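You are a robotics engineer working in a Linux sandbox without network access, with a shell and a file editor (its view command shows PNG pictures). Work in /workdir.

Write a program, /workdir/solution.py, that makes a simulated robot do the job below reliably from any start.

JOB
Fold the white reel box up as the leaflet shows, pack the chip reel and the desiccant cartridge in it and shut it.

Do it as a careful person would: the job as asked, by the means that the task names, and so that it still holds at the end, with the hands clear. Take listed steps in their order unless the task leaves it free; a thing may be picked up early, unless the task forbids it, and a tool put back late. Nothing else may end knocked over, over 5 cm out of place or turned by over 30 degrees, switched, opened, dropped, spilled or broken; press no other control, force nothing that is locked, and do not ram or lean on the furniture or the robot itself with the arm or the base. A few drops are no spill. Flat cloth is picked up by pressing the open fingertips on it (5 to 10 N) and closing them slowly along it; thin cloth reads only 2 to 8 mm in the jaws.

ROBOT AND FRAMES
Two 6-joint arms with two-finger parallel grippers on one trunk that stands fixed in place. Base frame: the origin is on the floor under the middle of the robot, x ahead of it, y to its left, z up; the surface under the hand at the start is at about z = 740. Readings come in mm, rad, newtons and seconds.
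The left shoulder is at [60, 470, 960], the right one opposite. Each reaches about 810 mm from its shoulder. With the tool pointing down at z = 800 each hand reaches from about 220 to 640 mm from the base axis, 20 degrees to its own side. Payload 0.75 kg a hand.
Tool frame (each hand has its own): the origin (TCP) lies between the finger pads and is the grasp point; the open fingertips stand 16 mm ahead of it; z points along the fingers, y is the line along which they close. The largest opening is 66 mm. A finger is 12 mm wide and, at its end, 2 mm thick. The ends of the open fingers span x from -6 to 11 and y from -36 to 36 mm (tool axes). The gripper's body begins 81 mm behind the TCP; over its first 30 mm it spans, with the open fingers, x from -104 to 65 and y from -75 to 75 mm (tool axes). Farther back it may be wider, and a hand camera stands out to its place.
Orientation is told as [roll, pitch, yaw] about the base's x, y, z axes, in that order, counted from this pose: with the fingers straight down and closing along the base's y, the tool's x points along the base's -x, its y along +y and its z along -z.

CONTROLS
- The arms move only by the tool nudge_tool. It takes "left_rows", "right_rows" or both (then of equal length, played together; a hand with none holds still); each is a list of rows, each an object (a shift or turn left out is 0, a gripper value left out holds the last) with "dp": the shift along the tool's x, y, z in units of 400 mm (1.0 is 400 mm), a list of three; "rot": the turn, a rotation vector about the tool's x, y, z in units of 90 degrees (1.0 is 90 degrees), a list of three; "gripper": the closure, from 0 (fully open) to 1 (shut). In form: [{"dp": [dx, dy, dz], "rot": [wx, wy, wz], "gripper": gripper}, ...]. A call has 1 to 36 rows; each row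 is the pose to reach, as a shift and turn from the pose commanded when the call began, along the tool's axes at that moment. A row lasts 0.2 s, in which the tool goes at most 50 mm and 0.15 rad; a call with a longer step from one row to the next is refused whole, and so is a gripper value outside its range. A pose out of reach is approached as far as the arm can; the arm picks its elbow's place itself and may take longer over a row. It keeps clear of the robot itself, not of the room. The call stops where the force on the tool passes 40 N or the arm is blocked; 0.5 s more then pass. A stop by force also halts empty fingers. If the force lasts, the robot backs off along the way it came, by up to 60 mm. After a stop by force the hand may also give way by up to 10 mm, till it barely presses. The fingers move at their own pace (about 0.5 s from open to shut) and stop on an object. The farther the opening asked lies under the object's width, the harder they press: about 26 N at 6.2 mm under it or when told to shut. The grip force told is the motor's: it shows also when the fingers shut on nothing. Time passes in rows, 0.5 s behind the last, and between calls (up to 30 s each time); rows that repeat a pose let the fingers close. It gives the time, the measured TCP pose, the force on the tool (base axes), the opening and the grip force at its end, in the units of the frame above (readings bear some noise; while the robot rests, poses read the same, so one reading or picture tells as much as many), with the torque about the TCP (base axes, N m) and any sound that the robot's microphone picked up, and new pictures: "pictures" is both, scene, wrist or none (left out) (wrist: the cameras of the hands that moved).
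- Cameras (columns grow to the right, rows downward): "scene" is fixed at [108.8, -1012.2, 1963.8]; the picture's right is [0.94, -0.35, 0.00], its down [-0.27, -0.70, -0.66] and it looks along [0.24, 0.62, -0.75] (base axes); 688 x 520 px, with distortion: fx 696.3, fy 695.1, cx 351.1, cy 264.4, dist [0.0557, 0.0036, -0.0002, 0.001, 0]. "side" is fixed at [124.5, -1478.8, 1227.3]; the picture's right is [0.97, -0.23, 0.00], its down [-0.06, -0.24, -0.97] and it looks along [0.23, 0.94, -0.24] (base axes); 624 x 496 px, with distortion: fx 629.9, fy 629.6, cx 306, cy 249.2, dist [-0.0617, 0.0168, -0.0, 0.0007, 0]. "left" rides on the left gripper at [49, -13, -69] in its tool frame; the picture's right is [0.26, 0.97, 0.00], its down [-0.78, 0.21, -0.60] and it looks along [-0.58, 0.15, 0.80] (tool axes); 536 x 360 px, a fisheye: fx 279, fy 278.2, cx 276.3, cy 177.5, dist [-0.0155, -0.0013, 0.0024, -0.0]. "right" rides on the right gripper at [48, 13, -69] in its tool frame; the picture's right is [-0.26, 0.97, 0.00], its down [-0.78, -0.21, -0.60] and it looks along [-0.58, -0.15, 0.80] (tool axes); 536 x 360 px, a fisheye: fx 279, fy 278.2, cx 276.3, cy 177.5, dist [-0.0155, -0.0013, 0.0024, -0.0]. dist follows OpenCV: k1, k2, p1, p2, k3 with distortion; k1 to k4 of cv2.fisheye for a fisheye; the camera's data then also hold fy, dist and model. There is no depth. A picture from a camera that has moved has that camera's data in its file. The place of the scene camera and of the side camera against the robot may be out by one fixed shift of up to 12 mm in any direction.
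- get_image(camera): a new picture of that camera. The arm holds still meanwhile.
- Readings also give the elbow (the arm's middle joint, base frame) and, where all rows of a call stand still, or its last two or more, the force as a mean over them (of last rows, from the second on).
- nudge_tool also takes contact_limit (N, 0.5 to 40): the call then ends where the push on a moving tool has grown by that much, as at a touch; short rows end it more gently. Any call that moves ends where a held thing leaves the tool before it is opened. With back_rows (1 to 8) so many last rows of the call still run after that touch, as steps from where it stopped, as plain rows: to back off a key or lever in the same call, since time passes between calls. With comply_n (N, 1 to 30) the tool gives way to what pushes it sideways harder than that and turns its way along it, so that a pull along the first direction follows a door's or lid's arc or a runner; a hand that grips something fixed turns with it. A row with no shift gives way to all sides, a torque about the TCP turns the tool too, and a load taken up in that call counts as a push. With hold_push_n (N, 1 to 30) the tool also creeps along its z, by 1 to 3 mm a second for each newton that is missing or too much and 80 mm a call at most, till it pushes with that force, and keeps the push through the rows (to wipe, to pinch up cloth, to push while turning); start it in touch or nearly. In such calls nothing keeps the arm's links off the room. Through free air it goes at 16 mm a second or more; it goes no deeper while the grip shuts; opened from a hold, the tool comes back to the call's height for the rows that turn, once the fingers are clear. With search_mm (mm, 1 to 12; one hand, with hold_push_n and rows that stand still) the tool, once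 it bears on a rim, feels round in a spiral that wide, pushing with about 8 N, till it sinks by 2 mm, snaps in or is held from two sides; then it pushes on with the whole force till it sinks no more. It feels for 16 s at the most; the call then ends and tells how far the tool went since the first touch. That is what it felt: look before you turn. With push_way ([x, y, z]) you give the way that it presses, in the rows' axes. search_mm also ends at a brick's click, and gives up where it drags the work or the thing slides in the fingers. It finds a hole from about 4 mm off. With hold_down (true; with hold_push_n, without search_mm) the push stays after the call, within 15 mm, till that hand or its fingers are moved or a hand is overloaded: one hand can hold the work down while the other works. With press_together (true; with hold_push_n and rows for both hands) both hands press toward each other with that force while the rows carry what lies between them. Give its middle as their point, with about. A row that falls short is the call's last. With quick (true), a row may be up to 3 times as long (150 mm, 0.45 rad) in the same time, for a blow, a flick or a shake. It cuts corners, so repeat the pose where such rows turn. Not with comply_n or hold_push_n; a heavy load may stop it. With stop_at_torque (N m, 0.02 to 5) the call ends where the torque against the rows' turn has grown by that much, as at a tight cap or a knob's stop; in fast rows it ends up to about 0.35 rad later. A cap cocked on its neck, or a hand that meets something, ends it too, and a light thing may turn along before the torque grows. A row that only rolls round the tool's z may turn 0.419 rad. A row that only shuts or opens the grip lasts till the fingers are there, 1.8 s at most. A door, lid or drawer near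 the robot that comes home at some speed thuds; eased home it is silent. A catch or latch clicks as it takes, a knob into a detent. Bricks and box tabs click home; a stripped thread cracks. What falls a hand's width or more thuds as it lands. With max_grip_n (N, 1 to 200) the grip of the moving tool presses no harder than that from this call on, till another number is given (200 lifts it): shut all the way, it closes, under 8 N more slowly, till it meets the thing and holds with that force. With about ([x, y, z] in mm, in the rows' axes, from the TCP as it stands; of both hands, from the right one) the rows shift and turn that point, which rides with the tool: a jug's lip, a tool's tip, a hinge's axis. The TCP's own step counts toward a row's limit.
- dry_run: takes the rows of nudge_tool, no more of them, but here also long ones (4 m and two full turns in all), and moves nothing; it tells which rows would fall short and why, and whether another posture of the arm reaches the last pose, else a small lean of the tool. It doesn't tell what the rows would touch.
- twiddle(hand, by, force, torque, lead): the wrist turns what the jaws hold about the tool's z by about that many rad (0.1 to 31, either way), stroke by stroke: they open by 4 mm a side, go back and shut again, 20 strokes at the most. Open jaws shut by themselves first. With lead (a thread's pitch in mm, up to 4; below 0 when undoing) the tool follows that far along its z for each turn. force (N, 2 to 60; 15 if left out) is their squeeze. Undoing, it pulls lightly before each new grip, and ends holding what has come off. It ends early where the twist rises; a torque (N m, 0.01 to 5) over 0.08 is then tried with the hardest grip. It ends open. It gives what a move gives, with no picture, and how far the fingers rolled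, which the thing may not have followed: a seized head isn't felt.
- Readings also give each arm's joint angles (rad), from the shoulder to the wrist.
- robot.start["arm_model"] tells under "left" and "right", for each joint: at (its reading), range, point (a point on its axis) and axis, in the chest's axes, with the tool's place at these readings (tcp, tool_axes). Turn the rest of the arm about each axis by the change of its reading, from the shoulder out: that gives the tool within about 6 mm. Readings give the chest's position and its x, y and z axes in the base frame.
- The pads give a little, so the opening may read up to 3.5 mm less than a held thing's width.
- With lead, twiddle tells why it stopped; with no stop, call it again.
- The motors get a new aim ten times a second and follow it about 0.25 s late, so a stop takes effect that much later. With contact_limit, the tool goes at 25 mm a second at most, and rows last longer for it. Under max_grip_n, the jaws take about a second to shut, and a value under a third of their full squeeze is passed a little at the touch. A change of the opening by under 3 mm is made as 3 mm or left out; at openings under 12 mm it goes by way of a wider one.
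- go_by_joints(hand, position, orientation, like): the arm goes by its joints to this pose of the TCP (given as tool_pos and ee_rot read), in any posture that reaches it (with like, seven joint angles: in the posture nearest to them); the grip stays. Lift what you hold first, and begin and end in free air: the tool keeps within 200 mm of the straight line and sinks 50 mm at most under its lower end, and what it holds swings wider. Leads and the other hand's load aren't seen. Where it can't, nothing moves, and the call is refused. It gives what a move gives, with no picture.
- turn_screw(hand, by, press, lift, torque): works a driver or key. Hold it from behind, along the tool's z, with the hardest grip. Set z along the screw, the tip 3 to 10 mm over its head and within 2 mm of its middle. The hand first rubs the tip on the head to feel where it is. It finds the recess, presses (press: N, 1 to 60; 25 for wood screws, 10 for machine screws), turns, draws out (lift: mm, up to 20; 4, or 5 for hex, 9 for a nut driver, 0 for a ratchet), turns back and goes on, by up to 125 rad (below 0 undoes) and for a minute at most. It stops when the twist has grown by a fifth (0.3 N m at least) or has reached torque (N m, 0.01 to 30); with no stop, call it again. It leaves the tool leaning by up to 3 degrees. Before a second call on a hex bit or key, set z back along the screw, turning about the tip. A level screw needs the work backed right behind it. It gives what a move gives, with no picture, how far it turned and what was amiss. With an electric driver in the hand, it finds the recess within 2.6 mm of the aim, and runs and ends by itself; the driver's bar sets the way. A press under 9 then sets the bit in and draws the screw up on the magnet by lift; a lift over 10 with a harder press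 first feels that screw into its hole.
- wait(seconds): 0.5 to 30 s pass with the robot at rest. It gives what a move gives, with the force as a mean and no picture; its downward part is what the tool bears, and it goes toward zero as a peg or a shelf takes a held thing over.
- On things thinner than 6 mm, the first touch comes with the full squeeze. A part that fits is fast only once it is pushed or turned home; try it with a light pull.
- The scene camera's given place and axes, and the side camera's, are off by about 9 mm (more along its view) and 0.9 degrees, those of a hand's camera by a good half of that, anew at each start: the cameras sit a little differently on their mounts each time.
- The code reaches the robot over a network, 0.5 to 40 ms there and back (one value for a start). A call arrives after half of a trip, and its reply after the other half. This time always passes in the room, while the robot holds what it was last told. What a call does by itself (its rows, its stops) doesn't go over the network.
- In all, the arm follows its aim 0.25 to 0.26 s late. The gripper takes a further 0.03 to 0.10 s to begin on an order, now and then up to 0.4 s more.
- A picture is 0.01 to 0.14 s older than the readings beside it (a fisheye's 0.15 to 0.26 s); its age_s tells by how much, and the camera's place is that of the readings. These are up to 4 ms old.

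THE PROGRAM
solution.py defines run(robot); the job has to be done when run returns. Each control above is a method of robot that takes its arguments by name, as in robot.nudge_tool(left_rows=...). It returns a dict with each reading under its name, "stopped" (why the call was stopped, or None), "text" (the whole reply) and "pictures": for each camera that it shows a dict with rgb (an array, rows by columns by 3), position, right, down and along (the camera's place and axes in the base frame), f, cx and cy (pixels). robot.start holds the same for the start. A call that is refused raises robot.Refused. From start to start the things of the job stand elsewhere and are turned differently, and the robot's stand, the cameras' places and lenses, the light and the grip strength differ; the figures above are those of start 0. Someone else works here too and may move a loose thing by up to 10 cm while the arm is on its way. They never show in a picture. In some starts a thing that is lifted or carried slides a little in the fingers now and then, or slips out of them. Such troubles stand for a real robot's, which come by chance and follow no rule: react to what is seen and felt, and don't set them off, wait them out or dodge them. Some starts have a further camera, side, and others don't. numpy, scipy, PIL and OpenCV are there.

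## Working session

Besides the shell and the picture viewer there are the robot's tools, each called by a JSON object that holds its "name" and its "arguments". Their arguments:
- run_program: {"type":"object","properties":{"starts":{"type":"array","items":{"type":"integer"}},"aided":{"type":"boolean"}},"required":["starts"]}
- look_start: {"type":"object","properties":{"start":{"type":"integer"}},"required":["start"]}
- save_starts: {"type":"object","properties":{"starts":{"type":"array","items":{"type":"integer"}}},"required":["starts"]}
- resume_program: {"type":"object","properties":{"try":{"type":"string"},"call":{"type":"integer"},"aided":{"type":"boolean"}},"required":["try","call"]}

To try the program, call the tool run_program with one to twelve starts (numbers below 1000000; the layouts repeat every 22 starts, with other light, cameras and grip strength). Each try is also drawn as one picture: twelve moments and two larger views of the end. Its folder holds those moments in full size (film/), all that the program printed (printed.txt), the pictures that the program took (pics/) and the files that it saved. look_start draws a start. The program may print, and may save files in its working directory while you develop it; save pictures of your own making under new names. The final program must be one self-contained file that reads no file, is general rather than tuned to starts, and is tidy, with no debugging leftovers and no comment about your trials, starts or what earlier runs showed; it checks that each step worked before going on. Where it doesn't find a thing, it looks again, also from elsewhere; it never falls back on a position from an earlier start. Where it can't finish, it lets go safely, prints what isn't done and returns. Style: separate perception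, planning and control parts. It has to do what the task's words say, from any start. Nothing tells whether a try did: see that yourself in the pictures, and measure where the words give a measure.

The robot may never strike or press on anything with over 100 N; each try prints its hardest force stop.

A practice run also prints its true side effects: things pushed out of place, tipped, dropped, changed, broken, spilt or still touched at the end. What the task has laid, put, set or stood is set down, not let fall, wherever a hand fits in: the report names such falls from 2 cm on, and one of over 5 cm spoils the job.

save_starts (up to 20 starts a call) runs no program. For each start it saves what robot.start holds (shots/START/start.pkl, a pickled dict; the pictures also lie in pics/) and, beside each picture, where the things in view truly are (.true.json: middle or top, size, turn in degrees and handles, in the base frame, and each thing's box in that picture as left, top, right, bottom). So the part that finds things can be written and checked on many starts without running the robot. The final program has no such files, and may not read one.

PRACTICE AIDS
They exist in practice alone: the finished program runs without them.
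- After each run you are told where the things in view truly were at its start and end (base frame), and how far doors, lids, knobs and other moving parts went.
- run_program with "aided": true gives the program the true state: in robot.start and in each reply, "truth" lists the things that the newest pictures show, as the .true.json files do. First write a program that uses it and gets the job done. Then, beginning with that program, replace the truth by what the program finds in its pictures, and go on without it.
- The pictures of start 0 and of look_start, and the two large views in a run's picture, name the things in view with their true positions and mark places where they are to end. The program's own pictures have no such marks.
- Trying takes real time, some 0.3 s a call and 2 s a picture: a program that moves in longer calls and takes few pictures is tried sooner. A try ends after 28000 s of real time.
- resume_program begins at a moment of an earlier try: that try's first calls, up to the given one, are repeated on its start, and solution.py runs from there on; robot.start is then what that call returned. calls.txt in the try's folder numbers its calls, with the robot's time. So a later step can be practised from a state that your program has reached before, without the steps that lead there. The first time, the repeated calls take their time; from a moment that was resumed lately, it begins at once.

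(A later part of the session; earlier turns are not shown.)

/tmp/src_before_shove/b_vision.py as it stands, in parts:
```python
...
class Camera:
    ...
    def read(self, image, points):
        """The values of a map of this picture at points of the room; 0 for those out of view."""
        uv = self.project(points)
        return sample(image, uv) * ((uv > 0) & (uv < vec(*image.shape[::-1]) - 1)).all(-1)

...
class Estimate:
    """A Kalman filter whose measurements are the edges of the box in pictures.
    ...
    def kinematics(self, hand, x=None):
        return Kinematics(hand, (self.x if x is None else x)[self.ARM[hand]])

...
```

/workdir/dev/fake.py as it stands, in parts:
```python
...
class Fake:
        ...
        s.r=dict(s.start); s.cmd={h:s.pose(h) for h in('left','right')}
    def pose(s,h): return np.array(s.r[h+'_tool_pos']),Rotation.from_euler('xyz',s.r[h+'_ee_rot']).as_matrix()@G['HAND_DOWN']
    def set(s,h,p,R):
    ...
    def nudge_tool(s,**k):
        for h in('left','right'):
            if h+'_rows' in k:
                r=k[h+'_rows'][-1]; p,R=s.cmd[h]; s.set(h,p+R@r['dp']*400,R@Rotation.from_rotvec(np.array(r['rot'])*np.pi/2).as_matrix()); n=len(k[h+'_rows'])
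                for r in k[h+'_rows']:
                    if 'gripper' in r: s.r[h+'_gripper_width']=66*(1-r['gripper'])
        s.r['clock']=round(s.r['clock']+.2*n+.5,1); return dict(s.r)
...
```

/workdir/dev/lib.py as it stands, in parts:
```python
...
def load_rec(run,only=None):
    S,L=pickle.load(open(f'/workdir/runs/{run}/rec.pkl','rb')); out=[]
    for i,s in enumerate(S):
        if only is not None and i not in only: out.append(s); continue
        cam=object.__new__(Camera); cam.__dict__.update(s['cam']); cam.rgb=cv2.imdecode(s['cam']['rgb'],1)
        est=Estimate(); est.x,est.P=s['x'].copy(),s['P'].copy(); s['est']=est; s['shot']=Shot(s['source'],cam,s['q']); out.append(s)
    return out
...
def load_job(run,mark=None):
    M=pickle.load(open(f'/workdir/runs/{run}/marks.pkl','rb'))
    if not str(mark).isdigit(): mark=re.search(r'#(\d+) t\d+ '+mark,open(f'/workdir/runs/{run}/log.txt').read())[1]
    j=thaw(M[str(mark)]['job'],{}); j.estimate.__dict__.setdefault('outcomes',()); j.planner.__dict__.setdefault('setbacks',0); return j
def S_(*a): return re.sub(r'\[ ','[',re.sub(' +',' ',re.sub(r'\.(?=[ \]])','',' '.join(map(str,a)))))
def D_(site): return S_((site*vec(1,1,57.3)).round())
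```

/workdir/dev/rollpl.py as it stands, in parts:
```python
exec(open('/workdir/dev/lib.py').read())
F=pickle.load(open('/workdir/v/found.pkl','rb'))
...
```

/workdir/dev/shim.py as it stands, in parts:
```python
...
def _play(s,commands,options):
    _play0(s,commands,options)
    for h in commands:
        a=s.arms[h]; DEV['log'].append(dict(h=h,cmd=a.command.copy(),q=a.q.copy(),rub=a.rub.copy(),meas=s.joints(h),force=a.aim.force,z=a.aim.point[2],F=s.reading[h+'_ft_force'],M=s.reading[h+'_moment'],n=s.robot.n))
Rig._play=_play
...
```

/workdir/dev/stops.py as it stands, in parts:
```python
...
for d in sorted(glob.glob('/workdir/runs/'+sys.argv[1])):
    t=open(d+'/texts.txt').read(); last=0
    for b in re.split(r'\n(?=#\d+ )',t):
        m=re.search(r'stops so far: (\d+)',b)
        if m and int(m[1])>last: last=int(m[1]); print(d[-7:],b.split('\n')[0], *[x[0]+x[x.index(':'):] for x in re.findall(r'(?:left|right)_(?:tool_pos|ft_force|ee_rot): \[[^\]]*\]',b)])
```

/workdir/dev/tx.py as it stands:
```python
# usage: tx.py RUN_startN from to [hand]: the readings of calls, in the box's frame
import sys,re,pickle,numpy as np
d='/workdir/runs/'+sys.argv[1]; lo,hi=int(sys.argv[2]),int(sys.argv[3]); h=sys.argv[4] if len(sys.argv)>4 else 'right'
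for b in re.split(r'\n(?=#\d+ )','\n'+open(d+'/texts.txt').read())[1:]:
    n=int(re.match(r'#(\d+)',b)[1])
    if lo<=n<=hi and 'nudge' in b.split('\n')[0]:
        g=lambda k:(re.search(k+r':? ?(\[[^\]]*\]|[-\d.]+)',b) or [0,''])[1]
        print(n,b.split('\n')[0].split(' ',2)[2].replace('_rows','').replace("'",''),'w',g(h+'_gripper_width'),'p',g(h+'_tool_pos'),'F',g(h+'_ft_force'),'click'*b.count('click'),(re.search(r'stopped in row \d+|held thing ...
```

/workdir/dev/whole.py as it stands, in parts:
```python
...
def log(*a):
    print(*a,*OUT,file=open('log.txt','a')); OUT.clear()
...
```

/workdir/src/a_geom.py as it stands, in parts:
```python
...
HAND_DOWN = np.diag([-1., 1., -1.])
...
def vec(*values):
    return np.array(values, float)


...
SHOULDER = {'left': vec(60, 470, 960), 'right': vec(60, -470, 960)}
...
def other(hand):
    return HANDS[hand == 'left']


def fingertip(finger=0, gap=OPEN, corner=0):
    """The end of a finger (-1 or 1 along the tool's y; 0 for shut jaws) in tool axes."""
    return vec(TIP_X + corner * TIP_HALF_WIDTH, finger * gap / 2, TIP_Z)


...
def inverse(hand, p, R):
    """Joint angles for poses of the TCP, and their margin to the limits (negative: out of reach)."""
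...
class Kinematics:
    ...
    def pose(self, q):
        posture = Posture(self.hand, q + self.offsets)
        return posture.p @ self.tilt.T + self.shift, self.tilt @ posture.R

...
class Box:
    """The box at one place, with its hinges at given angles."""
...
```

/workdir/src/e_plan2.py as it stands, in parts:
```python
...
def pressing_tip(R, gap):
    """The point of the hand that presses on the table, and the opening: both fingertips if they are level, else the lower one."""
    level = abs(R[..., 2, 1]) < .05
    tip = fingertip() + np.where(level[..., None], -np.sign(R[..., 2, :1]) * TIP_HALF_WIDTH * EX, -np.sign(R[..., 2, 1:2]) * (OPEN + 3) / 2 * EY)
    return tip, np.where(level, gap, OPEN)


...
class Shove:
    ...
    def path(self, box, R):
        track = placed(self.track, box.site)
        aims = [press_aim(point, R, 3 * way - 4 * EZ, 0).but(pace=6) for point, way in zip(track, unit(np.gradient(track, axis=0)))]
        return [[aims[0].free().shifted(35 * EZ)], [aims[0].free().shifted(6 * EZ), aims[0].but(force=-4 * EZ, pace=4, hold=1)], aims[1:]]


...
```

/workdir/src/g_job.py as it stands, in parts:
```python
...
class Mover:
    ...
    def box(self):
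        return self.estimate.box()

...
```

View /workdir/runs/128_start34/film.png

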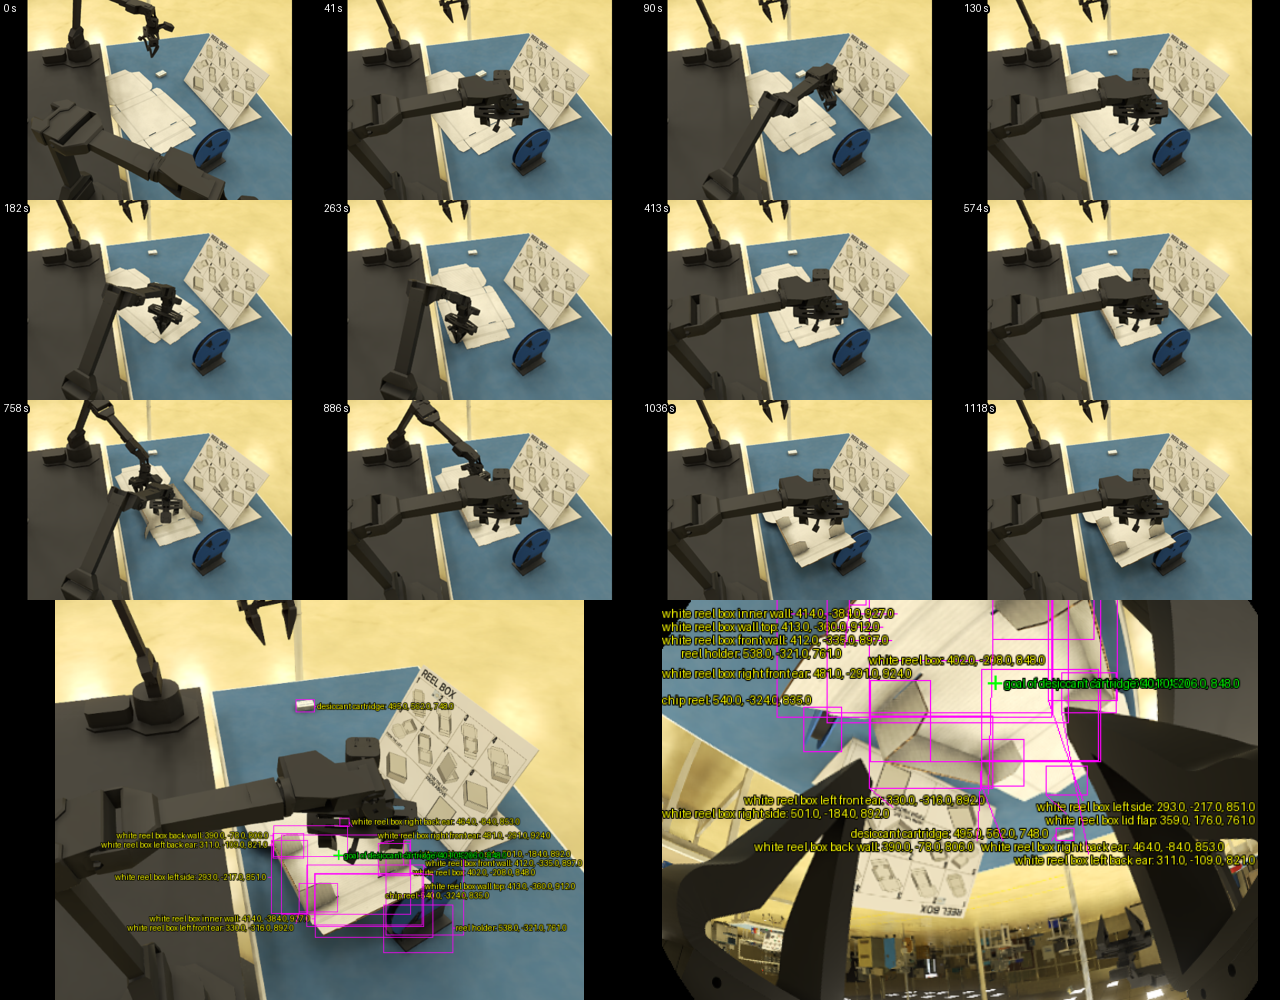

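```bash
cd /workdir && cat > dev/tiltan.py <<'EOF'
exec(open('/workdir/dev/lib.py').read())
kind=sys.argv[1]
for run in sum((sorted(glob.glob('/workdir/runs/'+a.replace('_','_start'))) for a in sys.argv[2:]),[]):
  if not os.path.exists(f'{run}/log.txt'): continue
  D=re.findall(r'#(\d+) t\d+ tilt (%s\S*) (.*)'%kind,open(f'{run}/log.txt').read())
  if not D: continue
  S,L=pickle.load(open(f'{run}/rec.pkl','rb'))
  for n,name,rest in D:
    m=re.search(r'[lr](\d+):\S+ \{(\S+) (\w) a(-?\d+)f(-?\d)s(-?\d+) ?(\S*)\}',rest)
    if not m: continue
    h='left' if m[3]=='l' else 'right'; g=other(h); a=S[int(m[1])]; b=S[int(m[1])+1]
    E=Estimate(); E.x=a['x']; B=E.box(); K=E.kinematics(g); e=[e for e in L if e['n']<a['n'] and e['h']==g][-1]; R=K.pose(e['q'])[1]
    out=[]
    for t in re.split(r'\n(?=#\d+ )','\n'+open(run+'/texts.txt').read())[1:]:
        k=int(re.match(r'#(\d+)',t)[1])
        if e['n']-1<=k<=a['n']+4 and 'nudge' in t.split('\n')[0]:
            v=lambda key:np.array(json.loads(re.search(g+key+r': (\[[^\]]*\]|[-\d.]+)',t)[1]))
            q=inverse(g,v('_tool_pos'),Rotation.from_euler('xyz',v('_ee_rot')).as_matrix()@HAND_DOWN)[0]; p,Rm=K.pose(q); w=float(v('_gripper_width'))
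            out.append((min((p+Rm@fingertip(f,w,corner=c))[2]-740 for f in(1,-1) for c in(1,-1)),v('_ft_force')[2],w))
    out=np.array(out); A_,B_=(Box(*s['true'][0][:2],s['true'][1]) for s in(a,b))
    print(S_(run.split('/')[-1].replace('start',''),e['n'],name,m[3],m[4],m[6],'one' if pressing_tip(R,0)[0][1] else 'two',round(e['force'][2]),'ax',(R[:,2]@B.R*100)[:2].round(),'z',out[:,0],'Fz',out[:,1].round(),'w',out[[0,3],2].round(),'d',((B_.site-A_.site)*vec(1,1,57)).round()))
EOF
python3 dev/tiltan.py front '12[2-8]_*'
```

```text
122_26 515 front l 60 15 two -8 ax [27 4] z [3.2 3.1 3.1 3.1 3.1 38.9] Fz [13 15 14 14 14 -6] w [20 20] d [0 0 0]
122_28 331 front l 60 15 two -8 ax [27 4] z [3.7 3.7 3.7 3.7 3.7 39.8] Fz [12 16 15 17 16 -7] w [20 20] d [0 0 0]
122_30 364 front l 60 15 two -8 ax [8 6] z [3.4 3.3 3.3 3.3 3.4 39 ] Fz [13 17 14 15 15 -6] w [20 20] d [0 0 -0]
122_31 358 front l 60 30 two -8 ax [9 6] z [3.2 3.1 3.1 3.2 3.2 42.2] Fz [12 12 12 12 13 -6] w [20 20] d [1 0 0]
122_32 483 front l 60 30 two -8 ax [9 4] z [3.7 3.6 3.6 3.6 3.6 38.8] Fz [15 13 12 13 13 -6] w [20 20] d [0 -1 -0]
122_33 342 front l 20 30 two -8 ax [8 5] z [3.3 3.3 3.4 3.3 3.3 39 ] Fz [13 14 14 13 12 -6] w [20 20] d [-1 0 -0]
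122_36 389 front l 60 15 two -8 ax [8 6] z [3.2 3.2 3.2 3.2 3.2 37.9] Fz [15 16 15 15 14 -7] w [20 20] d [-1 -1 -0]
122_37 392 front l 60 15 two -8 ax [8 5] z [3 3 3 3 3 38.7] Fz [16 14 14 15 14 -6] w [20 20] d [-1 0 0]
122_39 310 front l 60 30 two -8 ax [8 5] z [3 3 3 2.9 2.9 38.5] Fz [7 14 13 15 16 -6] w [20 20] d [-1 0 -0]
122_42 523 front l 60 15 two -8 ax [8 6] z [3.1 3.2 3.2 3.2 3.2 37.8] Fz [16 15 14 16 15 -7] w [20 20] d [0 0 0]
126_38 796 front l 60 30 two -8 ax [6 8] z [3.5 3.4 3.4 3.4 3.5 39.8] Fz [12 13 11 13 14 -6] w [20 20] d [0 -1 0]
127_48 449 front l 60 0 two -8 ax [7 7] z [3.5 3.5 3.5 3.4 3.5 37.4] Fz [16 16 17 13 17 -6] w [20 20] d [0 0 -0]
128_34 414 front l 20 0 one -7 ax [-24 67] z [3.3 3.3 3.3 3.1 3.3 38.1] Fz [13 14 15 15 16 -6] w [64 64] d [-24 -247 0]
128_40 504 front l 20 -15 one -7 ax [-7 71] z [4.3 4.1 4.1 3.9 4.1 39 ] Fz [14 16 15 14 16 -7] w [64 64] d [-8 -79 41]
128_48 334 front l 60 0 two -8 ax [7 7] z [3.4 3.5 3.5 3.4 3.5 38.1] Fz [17 15 14 12 14 -7] w [20 20] d [0 0 0]
128_58 439 front l 60 30 two -8 ax [6 7] z [3.1 3 3 3 3 37.4] Fz [16 15 14 15 15 -7] w [20 20] d [0 -1 0]
128_60 463 front l 60 30 two -8 ax [9 6] z [3.2 3 3 2.9 3 39.2] Fz [14 15 16 16 18 -5] w [20 20] d [0 0 0]
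128_63 377 front l 20 -15 one -7 ax [-24 67] z [4.6 3.9 3.9 3.8 3.9 38.2] Fz [14 19 19 19 18 -8] w [65 64] d [-112 -204 64]
128_64 377 front l 60 30 two -8 ax [9 5] z [3.5 3.5 3.5 3.5 3.6 38.5] Fz [14 15 16 16 15 -6] w [21 21] d [0 -1 0]
```

```bash
cd /workdir && cat > dev/pinan.py <<'EOF'
exec(open('/workdir/dev/lib.py').read())
from collections import Counter,defaultdict
C=Counter(); ones=defaultdict(list)
for run in sum((sorted(glob.glob('/workdir/runs/'+a.replace('_','_start'))) for a in sys.argv[1:]),[]):
  if not os.path.exists(f'{run}/log.txt'): continue
  D=re.findall(r'#(\d+) t\d+ (tilt \w+|fold \w+|roll|turn_ear|curl|tuck|raise_lid)(.*)',open(f'{run}/log.txt').read())
  if not D: continue
  S,L=pickle.load(open(f'{run}/rec.pkl','rb'))
  for n,name,rest in D:
    m=re.search(r'[lr](\d+):\S+ \{(\S+) (\w) ',rest)
    if not m or int(m[1])+1>=len(S): continue
    h='left' if m[3]=='l' else 'right'; g=other(h); a=S[int(m[1])]; b=S[int(m[1])+1]
    if not a['true']: continue
    E=Estimate(); E.x=a['x']; B=E.box(); K=E.kinematics(g); e=[e for e in L if e['n']<a['n'] and e['h']==g][-1]; R=K.pose(e['q'])[1]
    A_,B_=(Box(*s['true'][0][:2],s['true'][1]) for s in(a,b)); d=np.linalg.norm((B_.site-A_.site)[:2]); one=abs(R[2,1])>.07
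    C[name,one]+=1
    if one: ones[name].append('%d:%d'%(np.degrees(np.arcsin(abs(R[2,1]))),d))
    elif d>25: print('two-tip moved',run[-12:],name,round(d))
for k in sorted({k for k,_ in C}): print(k,'two',C[k,False],'one',C[k,True],' '.join(ones[k]))
EOF
python3 dev/pinan.py '12[0-8]_*' '10[5-9]_*' '11[0-9]_*'
```

```text
curl two 26 one 0 
fold flap two 25 one 0 
fold side two 72 one 33 45:16 45:7 45:0 45:26 45:1 45:10 46:1 45:9 45:1 45:10 46:1 45:13 45:8 46:0 45:10 35:1 45:9 45:0 45:11 45:8 45:1 45:11 45:1 45:5 45:8 45:0 45:8 45:1 45:7 45:18 46:1 45:17 45:0
fold wing two 42 one 19 35:5 35:5 35:1 35:6 36:1 35:7 35:1 35:5 35:2 35:1 35:5 35:4 35:1 35:4 35:0 35:5 35:2 35:5 35:1
raise_lid two 25 one 0 
roll two 29 one 20 35:2 35:2 36:6 35:3 35:5 45:129 35:3 35:3 25:7 25:7 15:9 15:8 35:18 36:2 35:5 35:3 35:1 25:3 35:4 35:3
tilt flap two 26 one 0 
tilt front two 25 one 3 45:248 45:79 45:232
tilt side two 26 one 4 35:3 35:1 35:0 35:1
tilt wing two 50 one 0 
tuck two 33 one 0 
turn_ear two 140 one 0 
```

```bash
cd /workdir && grep "transfer cart" runs/128_start58/log.txt runs/122_start33/log.txt | cut -c1-120; python3 dev/tx.py 128_start58 56 64 left | cut -c1-200; grep -A22 "^#60 " runs/128_start58/texts.txt | grep -v right_ | cut -c1-300;  python3 dev/tx.py 122_start33 56 64 left | cut -c1-200; cat > dev/cartan.py <<'EOF'
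exec(open('/workdir/dev/lib.py').read())
for run in sum((sorted(glob.glob('/workdir/runs/'+a.replace('_','_start'))) for a in sys.argv[1:]),[]):
  if not os.path.exists(f'{run}/log.txt'): continue
  D=re.findall(r'#(\d+) t\d+ transfer cartridge(.*)',open(f'{run}/log.txt').read())
  if not D: continue
  S,L=pickle.load(open(f'{run}/rec.pkl','rb')); TX={int(re.match(r'#(\d+)',t)[1]):t for t in re.split(r'\n(?=#\d+ )','\n'+open(run+'/texts.txt').read())[1:]}
  for n,rest in D:
    a=[s for s in S if s['n']>int(n)][0]; g=a['source']; E=Estimate(); E.x=a['x']; K=E.kinematics(g); t=TX[a['n']+1]
    v=lambda key:np.array(json.loads(re.search(g+key+r': (\[[^\]]*\]|[-\d.]+)',t)[1]))
    q=inverse(g,v('_tool_pos'),Rotation.from_euler('xyz',v('_ee_rot')).as_matrix()@HAND_DOWN)[0]; p,R=K.pose(q); tip=p+R@fingertip()
    print(S_(run.split('/')[-1].replace('start',''),a['n']+1,g[0],tip.round(1),'r',round(np.linalg.norm((tip-SHOULDER[g])[:2])),'ax',(R[:2,2]*100).round(),'x',(R[:2,0]*100).round(),'F',v('_ft_force').round(),'w',v('_gripper_width'),'STOP'*('stopped' in t)))
EOF
python3 dev/cartan.py '12[2-8]_*'
```

```text
runs/128_start58/log.txt:#57 t106 transfer cartridge fit(-0,1,-0 q0.35) <STOP stopped in row 6 (left hand): the force on
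runs/128_start58/log.txt:#752 t1841 transfer cartridge fit(-3,1,1 q0.35) <STOP stopped in row 6 (left hand): the force o
runs/128_start58/log.txt:#767 t1880 transfer cartridge fit(-2,-6,1 q0.35) <STOP stopped in row 6 (left hand): the force 
runs/128_start58/log.txt:#782 t1919 transfer cartridge fit(-2,-6,1 q0.35) <STOP stopped in row 6 (left hand): the force 
runs/122_start33/log.txt:#58 t114 transfer cartridge fit(1,-0,-0 q0.34) <STOP stopped in row 6 (left hand): the force on
runs/122_start33/log.txt:#704 t1727 transfer cartridge fit(-1,1,-1 q0.83)
57 {right: 24} w 66.1 p [390.2, 374.9, 1074.3] F [1.5, -0.7, -5.0]  
58 {left: 14} w 66.1 p [265.8, 428.4, 829.4] F [0.5, 0.3, 3.1]  
61 {left: 10} w 65.8 p [266.4, 429.2, 772.1] F [-3.9, -0.4, 3.1]  stopped in row 6
62 {left: 10} w 65.8 p [268.1, 429.8, 834.0] F [0.5, -0.3, -6.4]  
63 {left: 14} w 65.8 p [389.4, 376.1, 1076.6] F [1.7, -1.0, -4.5]  
#60 get_image {'camera': 'left'}
taken
#61 nudge_tool {'left_rows': 10}
clock: 114.3
left_tool_pos: [266.4, 429.2, 772.1]
left_ee_rot: [-0.007, 0.253, 0.012]
left_ft_force: [-3.9, -0.4, 3.1]
left_moment: [-0.08, -0.03, 0.05]
left_gripper_width: 65.8
left_gripper_force: 0.0
left_joint angles: [0.15, 0.246, 0.0, 2.452, 0.075, 0.695, 0.099]
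left_elbow: [189.1, 451.0, 1237.0]
left joints allow a turn about the tool's z of: [3.142, -2.967]
chest position: [-0.1, 0.1, 959.8]
chest axes: [[1.0, 0.0, 0.0], [0.0, 1.0, 0.0], [0.0, 0.0, 1.0]]
57 {right: 36} w 66.0 p [383.6, 380.1, 1069.5] F [2.3, -0.4, -3.9]  
58 {right: 7} w 66.0 p [383.6, 380.1, 1069.5] F [0.3, 0.3, -4.4]  
59 {left: 14} w 66.0 p [345.4, 545.1, 831.0] F [1.3, -0.5, 3.4]  
62 {left: 10} w 47.8 p [350.1, 550.4, 774.1] F [-0.7, -1.7, 5.2]  stopped in row 6
63 {left: 10} w 65.6 p [352.1, 554.3, 837.1] F [0.1, -0.6, -6.3]  
64 {left: 14} w 65.6 p [382.8, 382.9, 1074.2] F [1.5, -0.3, -5.6]  
122_26 60 l [559.4 422.7 744.4] r 502 ax [0 0] x [-57 -82] F [4 -0 7] w 34.9 
122_26 795 l [579.3 542.1 744.3] r 524 ax [-0 -0] x [-100 1] F [-9 -1 3] w 34.9 
122_28 666 l [469.4 482.4 743.9] r 410 ax [0 -0] x [-53 85] F [2 -0 7] w 34.8 
122_30 695 l [381.9 496.2 744.4] r 323 ax [-25 9] x [-91 32] F [3 0 4] w 34.8 
122_31 61 l [529.8 336.4 744.8] r 488 ax [0 0] x [-36 -93] F [5 -1 7] w 34.7 
122_31 661 l [578.2 542.5 743.4] r 523 ax [0 0] x [-100 -0] F [-6 -1 4] w 35.0 
122_32 61 l [520 394.8 743.2] r 466 ax [-0 0] x [15 99] F [1 1 5] w 35.0 
122_32 786 l [579 539.2 743.8] r 524 ax [0 -0] x [-100 1] F [-3 0 4] w 35.0 
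122_33 62 l [349 545.4 757 ] r 299 ax [-24 1] x [-97 -7] F [-1 -2 5] w 47.8 STOP
122_33 708 l [336.1 547 744.1] r 287 ax [1 -26] x [4 -96] F [-1 -1 5] w 34.9 
122_36 61 l [264.3 420.2 744.7] r 210 ax [0 -26] x [2 -97] F [1 -1 7] w 34.8 
122_36 705 l [300.3 561.8 743.6] r 257 ax [-26 0] x [-97 0] F [2 -1 6] w 34.8 
122_37 61 l [467.4 441.8 744 ] r 408 ax [-0 0] x [-5 100] F [4 -1 6] w 34.8 
122_37 711 l [437.5 560.8 745.2] r 388 ax [-26 0] x [-97 -0] F [7 1 7] w 34.8 
122_38 61 l [376.3 385.9 743.7] r 327 ax [-26 -3] x [-96 -11] F [-2 0 5] w 34.8 
122_39 597 l [365.3 518.5 743 ] r 309 ax [-21 15] x [-80 55] F [3 -1 8] w 35.0 
122_41 61 l [414.4 453.8 746.1] r 355 ax [-10 24] x [-38 89] F [-2 1 3] w 34.7 
122_42 60 l [456.7 371.2 744.6] r 409 ax [0 0] x [-54 -84] F [3 -0 5] w 35.0 
122_42 830 l [576.7 524.3 744.5] r 520 ax [0 -0] x [-100 -0] F [-5 0 5] w 35.0 
126_38 1138 l [381.6 558.1 744.1] r 333 ax [-26 0] x [-97 0] F [-0 0 4] w 34.8 
127_48 60 l [558.7 423.5 744.2] r 501 ax [0 0] x [-57 -82] F [8 -0 8] w 34.9 
127_48 746 l [573.8 541 742 ] r 519 ax [-1 -0] x [-100 -1] F [-13 -2 4] w 34.9 
128_34 61 l [496.2 320.6 744.3] r 461 ax [-0 0] x [-91 -42] F [0 0 5] w 35.0 
128_40 62 l [453.3 389.6 744.3] r 401 ax [-26 -2] x [-96 -7] F [1 0 4] w 34.9 
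128_40 830 l [439.3 561.1 743.7] r 390 ax [-26 -0] x [-97 -0] F [4 1 5] w 34.9 
128_48 60 l [558.4 424.3 744.2] r 500 ax [0 0] x [-57 -82] F [-4 1 5] w 34.9 
128_48 633 l [578.5 542.8 744.5] r 524 ax [1 0] x [-100 -1] F [-1 -1 4] w 34.9 
128_58 61 l [258.2 427.7 758 ] r 203 ax [-25 -1] x [-97 1] F [-4 -0 3] w 65.8 STOP
128_58 756 l [257.7 421.8 759 ] r 204 ax [-24 -1] x [-97 3] F [-1 -1 3] w 36.1 STOP
128_58 771 l [257.6 418.1 758.2] r 204 ax [-25 -0] x [-97 3] F [-2 2 5] w 65.5 STOP
128_58 786 l [257.6 415.3 758.5] r 205 ax [-25 -1] x [-97 4] F [0 -2 4] w 66.1 STOP
128_60 61 l [374.3 383.9 743.3] r 326 ax [-25 -3] x [-96 -11] F [1 2 3] w 35.0 
128_60 771 l [376.3 562.2 743.2] r 329 ax [-26 0] x [-97 1] F [-0 1 3] w 35.0 
128_63 61 l [411.9 454.6 744.3] r 352 ax [-10 24] x [-38 89] F [-2 1 5] w 34.9 
128_64 61 l [460.4 371.3 744.1] r 412 ax [0 0] x [-54 -84] F [4 -1 7] w 34.8 
128_64 690 l [575.6 521.2 744.5] r 518 ax [-0 -0] x [-100 -0] F [-6 -1 4] w 34.8 
```

```bash
cd /workdir && grep -h "^   cartridge" runs/12[2-8]*/log.txt | cut -c1-80; grep -ho "transfer [a-z]* fit([^)]*)" runs/12[2-8]*/log.txt | sed 's/transfer //; s/fit//' | sort | tr '\n' ' '; cat src/c_find.py; grep -n -A22 "^SHAPES\|^CARTRIDGE" src/a_geom.py | head -60
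```

```text
   cartridge [558.9 422.1  56. ] [557.0, 426.0, 748.0] -124.0
   cartridge [470.1 482.  -58.2] [471.0, 480.0, 748.0] 122.0
   cartridge [385.4 499.1 -19.5] [382.0, 498.0, 748.0] -19.0
   cartridge [530.8 336.3  69. ] [532.0, 332.0, 748.0] 69.0
   cartridge [521.2 394.8 -98.3] [516.0, 396.0, 748.0] -98.0
   cartridge [344.8 540.5   1.9] [329.0, 555.0, 748.0] -88.0
   cartridge [266.4 420.3  89.5] [267.0, 421.0, 748.0] 91.0
   cartridge [469.8 439.8 -86.7] [469.0, 442.0, 748.0] -86.0
   cartridge [375.9 387.2   6.1] [380.0, 383.0, 748.0] -174.0
   cartridge [368.1 518.9 -35.1] [373.0, 518.0, 748.0] 145.0
   cartridge [415.6 453.7 -67.2] [415.0, 452.0, 748.0] -67.0
   cartridge [456.4 371.6  57.7] [455.0, 370.0, 748.0] -123.0
   cartridge [557.9 424.7  55.5] [557.0, 426.0, 748.0] -124.0
   cartridge [496.2 321.4  23.6] [492.0, 321.0, 748.0] -155.0
   cartridge [473.3 600.7  28.3] [466.0, 600.0, 748.0] -151.0
   cartridge [454.4 391.6   4.4] [462.0, 386.0, 748.0] -176.0
   cartridge [558.4 425.6  55.6] [557.0, 426.0, 748.0] -124.0
   cartridge [257.1 427.6   1.5] [267.0, 421.0, 748.0] 91.0
   cartridge [376.5 385.5   6.9] [380.0, 383.0, 748.0] -174.0
   cartridge [413.  454.4 -66.5] [415.0, 452.0, 748.0] -67.0
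   cartridge [460.3 369.9  58. ] [455.0, 370.0, 748.0] -123.0
cartridge (-0,-0,-0 q0.78) cartridge (-0,-1,0 q0.73) cartridge (-0,-1,1 q0.75) cartridge (-0,-2,-1 q0.78) cartridge (-0,0,-1 q0.73) cartridge (-0,0,0 q0.77) cartridge (-0,1,-0 q0.35) cartridge (-0,1,-1 q0.79) cartridge (-0,1,0 q0.76) cartridge (-1,-1,-0 q0.74) cartridge (-1,-1,-0 q0.80) cartridge (-1,-1,-1 q0.77) cartridge (-1,-2,-0 q0.78) cartridge (-1,-2,-0 q0.81) cartridge (-1,-2,-1 q0.74) cartridge (-1,-3,-1 q0.81) cartridge (-1,0,2 q0.74) cartridge (-1,1,-1 q0.83) cartridge (-2,-0,0 q0.82) cartridge (-2,-1,-0 q0.77) cartridge (-2,-6,1 q0.35) cartridge (-2,-6,1 q0.35) cartridge (-2,1,2 q0.74) cartridge (-3,-1,0 q0.77) cartridge (-3,-1,1 q0.83) cartridge (-3,-2,0 q0.78) cartridge (-3,1,1 q0.35) cartridge (-3,2,-0 q0.79) cartridge (-3,2,-1 q0.80) cartridge (-4,-2,-1 q0.81) cartridge (-4,2,-1 q0.78) cartridge (0,-1,-0 q0.75) cartridge (1,-0,-0 q0.34) cartridge (1,-0,-1 q0.76) cartridge (1,-1,0 q0.81) cartridge (1,-5,-0 q0.81) reel (-0,1,-0 q0.44) reel (-1,-2,-0 q0.39) reel (-1,-2,0 q0.43) reel (-1,1,0 q0.34) reel (-1,5,1 q0.39) reel (-2,-1,-0 q0.43) reel (-2,-2,0 q0.43) reel (-2,1,-0 q0.40) reel (-3,-1,-1 q0.35) reel (-3,-2,0 q0.44) reel (-4,-2,-0 q0.46) reel (-4,-2,0 q0.33) reel (-4,-4,-0 q0.33) reel (-5,-0,-1 q0.40) reel (0,0,1 q0.40) reel (1,-0,0 q0.47) reel (10,-0,2 q0.19) 
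# ======================================================================================================
# Perception: finding things in views (pairs of a camera in the base frame and the tones of its picture)
# ======================================================================================================

def grid(*ranges):
    return np.stack(np.meshgrid(*(np.arange(low, high + step / 2, step) for low, high, step in ranges)), -1).reshape(-1, len(ranges))


def box_shape(box):
    """The box as it is folded now, at any site."""
    box = box.placed(0, 0, 0)
    corners = {name: np.array([box.at(*at, 0, name) for at in PANELS[name][3]]) for name in NAMES}
    hull = cv2.convexHull(np.vstack(list(corners.values()))[:, :2].astype(np.float32))[:, 0]
    halo = [(*(a + (b - a) * t + 24 * unit(b - a) @ [[0, -1], [1, 0]]), TABLE) for a, b in zip(hull, np.roll(hull, -1, 0))
            for t in np.arange(20, np.linalg.norm(b - a), 70) / np.linalg.norm(b - a)]
    core = [point + 22 * unit(points.mean(0) - point) for name, points in corners.items() if name != 'top'
            for point in points[np.linspace(0, len(points), 4, endpoint=False).astype(int)]]
    return Shape('card', core, halo)


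def likely_sites(views, shape, sites, count=1):
    """The sites where a shape has its colour on it and not around it; best first, and apart from each other."""
    merit = 0
    for camera, tones in views:
        tone = blur(getattr(tones, shape.tone), 1.5)
        core, halo = (camera.read(tone, placed(np.array(points), sites)).mean(1) for points in (shape.core, shape.halo))
        merit = merit + core - halo - abs(core + halo) / 2
    best = []
    for _ in range(count):
        best.append(sites[np.argmax(merit)])
        merit[(np.linalg.norm((sites - best[-1])[:, :2], axis=1) < 60) & (abs(wrap(sites[:, 2] - best[-1][2])) < .5)] = -np.inf
    return best


def silhouette(camera, shape, site, count=60):
    """Points of a shape's own frame that are on its outline in a view, and the outline's normals in the picture."""
    own = np.array(shape.corners)
    points = placed(own, site)
    sight = (points - camera.p) @ hand_axes(points.mean(0) - camera.p, camera.R[0])
    hull = cv2.convexHull((sight[:, :2] / sight[:, 2:]).astype(np.float32), returnPoints=False)[:, 0]
    loop = own[np.r_[hull, hull[0]]]
    gone = np.r_[0, np.cumsum(np.linalg.norm(np.diff(loop, axis=0), axis=1))]
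    here, ahead = (np.stack([np.interp((np.arange(count) + lead) * gone[-1] / count, gone, axis) for axis in loop.T], 1) for lead in (.5, .6))
    at = placed(here, site)
    return here, image_normals(camera, at, placed(ahead, site) - at, .1 * (at - points.mean(0)))[1]


def fit_site(views, shape, site, spread):
    """Lay a shape's outline on the views; gives the site, and how much of the outline shows in each view (-1 to 1)."""
    rng, prior, scatter = np.random.default_rng(0), site, np.diag(spread)
    for slack in np.geomspace(spread[0] / 2, .7, 7):
        trials = np.vstack([site, site + rng.standard_normal((400, 3)) @ scatter])
        steps = []
        for camera, tones in views:
            own, normals = silhouette(camera, shape, site)
            width = max(slack * camera.f[0] / np.linalg.norm(placed(own, site).mean(0) - camera.p), 1.)
            tone, uv = blur(getattr(tones, shape.tone), width * .7), camera.project(placed(own, trials))
            steps.append(((sample(tone, uv - 1.3 * width * normals) - sample(tone, uv + 1.3 * width * normals))
                          * camera.sees(placed(own, site), 3)).mean(1) / 2)
        best = trials[np.argsort((((trials - prior) / spread) ** 2).sum(1) / 200 - np.sum(steps, 0))[:25]]
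        site, scatter = best[:8].mean(0), 1.4 * np.linalg.cholesky(np.cov(best.T) + np.diag(spread / 50) ** 2).T
    return site, np.array(steps)[:, 0]


def find_thing(views, name, blocks):
    """Look for a thing all over the table, except where other things are."""
    sites, spread = {'reel': (grid((230, 790, 20), (-720, 720, 20), (0, 2.8, np.pi / 8)), vec(14, 14, .25)),
                     'cartridge': (grid((200, 790, 8), (-720, 720, 8), (0, 0, 1)), vec(10, 10, .9)),
                     'leaflet': (grid((560, 1040, 20), (-560, 560, 25), (-.9, .9, .15)), vec(20, 20, .12))}[name]
    for block in blocks:
        sites = sites[block.distance(sites * vec(1, 1, 0) + TABLE * EZ) > 15]
    fits = [fit_site(views, SHAPES[name], site, spread) for site in likely_sites(views, SHAPES[name], sites, 4)]
    return max(fits, key=lambda fit: fit[1].sum())


def find_packed(views, name, box):
    """The site of a thing that lies in the open box, the cartridge on top of the reel, if it is there."""
    shape, spread, turns, least = {'reel': (SHAPES['lying reel'].raised(CARD), vec(10, 10, .01), [0], .22),
                                   'cartridge': (SHAPES['cartridge'].raised(CARD + REEL_WIDTH), vec(8, 8, .3), np.arange(4) * np.pi / 4, .42)}[name]
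    site, shown = max((fit_site(views, shape, box.site + turned * EZ, spread) for turned in turns), key=lambda fit: fit[1].max())
    return site if shown.max() > least else None


def find_table_edge(views):
    """The near border of the mat: its x at y = 0, and its slope."""
    lines, ys = grid((140, 420, 4), (-.2, .2, .01)), np.arange(-600, 601, 25.)
    points = np.stack(np.broadcast_arrays(lines[:, :1] + lines[:, 1:] * ys, ys, TABLE), -1)
    step = sum(camera.read(tones.mat, points + offset * EX).sum(1) * np.sign(offset) for camera, tones in views for offset in (-22, -7, 7, 22))
    return lines[np.argmax(step)]


def bare_mat(views, points):
    return sum(camera.read(tones.mat, points) for camera, tones in views) > .5


def locate_box(estimate, shots, views, nearby):
    """Try the likeliest sites of the box on some shots and keep the one that fits best; tells whether any did."""
    sites = estimate.box().site + grid((-150, 150, 15), (-150, 150, 15), (-.9, .9, .1)) if nearby else \
        grid((250, 650, 25), (-475, 475, 25), (-np.pi, 3, np.pi / 18))
    best, most = None, 150
    for site in likely_sites(views, box_shape(estimate.shapes(estimate.box())[0]), sites, 4):
        trial = copy.deepcopy(estimate)
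        trial.expect_place(*site, 20, .08)
        fits = [trial.update(shot) for shot in sorted(shots, key=lambda shot: -len(Edges(trial.box(), trial.camera(shot)[0]).points))]
        matched = sum(fit.count() for fit in fits if fit)
        if matched > most:
            best, most = trial, matched
    if best:
        estimate.x, estimate.P, estimate.outcomes = best.x, best.P, ()
    return best is not None

294:CARTRIDGE = vec(56, 36, 17) / 2
295-
296-
297-def ring(radius, first=0, last=330, count=12):
298-    return [polar(radius, degrees) for degrees in np.linspace(first, last, count)]
299-
300-
301-def placed(points, sites):
302-    """Points of a thing's own frame at one or many sites (x, y, yaw)."""
303-    return points @ np.swapaxes(about_z(sites[..., 2]), -1, -2) + (sites * vec(1, 1, 0))[..., None, :]
304-
305-
306-@dataclass
307-class Shape:
308-    """How a thing looks: its colour, points on it, points around it, and points whose hull is its outline."""
309-    tone: str
310-    core: list
311-    halo: list
312-    corners: list = None
313-
314-    def raised(self, height):
315-        return Shape(self.tone, *(np.array(points) + height * EZ for points in (self.core, self.halo, self.corners)))
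316-
--
322:SHAPES = {
323-    'reel': Shape('reel', [(x, 0, REEL_HEIGHT + z) for x, z in ring(76, -30, 210, 9) + ring(30, 0, 270, 4)],
324-                  [(x, 0, REEL_HEIGHT + z) for x, z in ring(115, -15, 195, 8)],
325-                  [(x, y, REEL_HEIGHT + z) for x, z in ring(REEL_RADIUS, 0, 354, 60) for y in (-REEL_WIDTH / 2, REEL_WIDTH / 2)]),
326-    'lying reel': Shape('reel', [(x, y, TABLE + REEL_WIDTH) for x, y in ring(80) + ring(20, 0, 270, 4)], [(x, y, TABLE + 9) for x, y in ring(115)],
327-                        [(x, y, TABLE + z) for x, y in ring(REEL_RADIUS, 0, 354, 60) for z in (0, REEL_WIDTH)]),
328-    'cartridge': Shape('card', [(x, y, TABLE + 13) for x, y in ring(12, 0, 288, 5)], [(x, y, TABLE + 8) for x, y in ring(48)],
329-                       [CARTRIDGE * corner + (TABLE + CARTRIDGE[2]) * EZ for corner in product((-1, 1), repeat=3)]),
330-    'leaflet': Shape('card', [_on_leaflet(*at) for at in product((-.85, -.3, .3, .85), (-.88, -.3, .3, .88))],
331-                     [_on_leaflet(*at) for at in [*product((-.8, 0, .8), (-1.14, 1.14)), *product((1.16,), (-.7, 0, .7))]]
332-                     + [(-120, y, TABLE) for y in (-170, -60, 60, 170)], [_on_leaflet(*at) for at in product((-1, 1), repeat=2)]),
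333-}
334-
335-
```

```bash
cd /workdir && grep -n "STOP" runs/128_start34/log.txt runs/128_start64/log.txt | cut -c1-200; python3 dev/tx.py 128_start64 120 134 left | cut -c1-160; grep -B1 -A1 "wall is not between" runs/128_start40/log.txt | cut -c1-220; grep -v "^   =>  E" runs/128_start40/log.txt | sed -n 9,32p | cut -c1-200
```

```text
runs/128_start34/log.txt:15:   =>  E(4,1,-0.0)[408 62 y9 ] l35:0.92 <STOP stopped in row 4 (left hand): the force on the too> l36:0.98
runs/128_start64/log.txt:10:#120 t235 shove  to 409 -78 -25 l29:0.96 <STOP stopped in row 4 (left hand): the force on the too> !!stopped in row 4 (left hand): the force on the tool passed its limit at
120 {left: 25} w 65.9 p [386.5, 372.8, 1076.6] F [8.2, -1.4, 1.9]  
121 {left: 11} w 0.0 p [575.8, 359.6, 790.3] F [-10.8, 2.5, 3.0]  
124 {left: 4} w 0.0 p [575.1, 359.4, 756.6] F [-3.4, 1.0, 12.5]  
125 {left: 5, hold_push_n: 3} w 0.0 p [567.4, 353.9, 757.0] F [10.2, 4.5, 3.3]  
126 {left: 4, hold_push_n: 3} w 0.0 p [561.6, 348.2, 757.0] F [14.0, 6.6, 7.7]  
127 {left: 5, hold_push_n: 3} w 0.0 p [545.8, 328.7, 757.0] F [14.4, 5.1, 6.9]  
128 {left: 1, hold_push_n: 3} w 0.0 p [542.3, 324.3, 756.9] F [13.6, 5.0, 8.8]  
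129 {left: 4} w 0.0 p [543.5, 325.9, 757.0] F [4.1, 0.4, 0.6]  stopped in row 4
130 {left: 10} w 25.0 p [542.0, 325.7, 826.9] F [5.9, -2.1, -4.5]  
131 {left: 11} w 65.9 p [384.6, 372.3, 1080.8] F [8.6, -0.4, 2.8]  
133 {left: 15} w 65.9 p [493.4, -11.4, 850.3] F [-10.2, 9.1, 2.1]  
#316 t657 carry  to 392 15 9
#316 t657 tilt side+ l57:0.98 l58:0.98 {0.54 l a70f-1s0 E(-7,4,0.7)} <held thing> !!the wall is not between the fingers
   => side+=4~1/3.8? E(-7,4,0.7)[398 11 y9 ] l59:0.95 r60:0.79
#137 t293 shove  to 394 -26 8
#153 t320 shove  to 393 -26 8
#169 t348 shove  to 390 -89 1
#89 t173 roll side- r39:0.96 r40:0.94 {0.18 r a0f1s24 E(-6,3,-0.1)}
   => side-=8~1/7.4 E(-7,4,0.5)[393 -103 y-1 ] r41:0.97
#214 t439 shove  to 363 -39 0
#230 t473 shove  to 392 -33 8
#246 t503 shove  to 374 -40 25
#262 t535 shove  to 368 -41 21
#278 t563 shove  to 374 -32 22
#214 t439 fold side- 151 18 r52:0.80 r53:0.79 {0.25 r a-85f1s0l8 E(-7,4,0.1)}
   => side-=89~1/90.0 E(-6,4,0.3)[380 -39 y22 ] OFF front ear- -14/-24 l54:0.93
#316 t657 carry  to 392 15 9
#316 t657 tilt side+ l57:0.98 l58:0.98 {0.54 l a70f-1s0 E(-7,4,0.7)} <held thing> !!the wall is not between the fingers
   => side+=4~1/3.8? E(-7,4,0.7)[398 11 y9 ] l59:0.95 r60:0.79
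#352 t730 tilt side+ l61:0.98 l62:0.93 {0.54 l a70f-1s0 E(-6,5,0.8)}
   => side+=11~1/11.5? E(-8,3,0.4)[398 11 y9 ] l63:0.97
#370 t766 fold side+ 151 18 l64:0.88 l65:0.90 {0.25 l a85f-1s-12l14 E(-7,4,0.3)}
   => side+=94~0/94.3? E(-7,4,-0.0)[397 9 y10 ] l66:0.88
#394 t837 turn_ear back ear+ 147 l67:0.96 l68:0.97 {1.00 l h0l0f-1 E(-6,4,0.2)} <held thing>
   => back ear+=88~1/88.3 E(-7,4,0.2)[397 9 y10 ] l69:0.81
#417 t898 carry  to 392 40 2
#417 t898 turn_ear back ear- 147 l72:0.86 l73:0.86 {0.68 l h225l10f-1 E(-7,4,0.3)} <held thing>
   => back ear-=87~1/86.6 E(-8,4,0.2)[399 35 y2 ] l74:0.98
```

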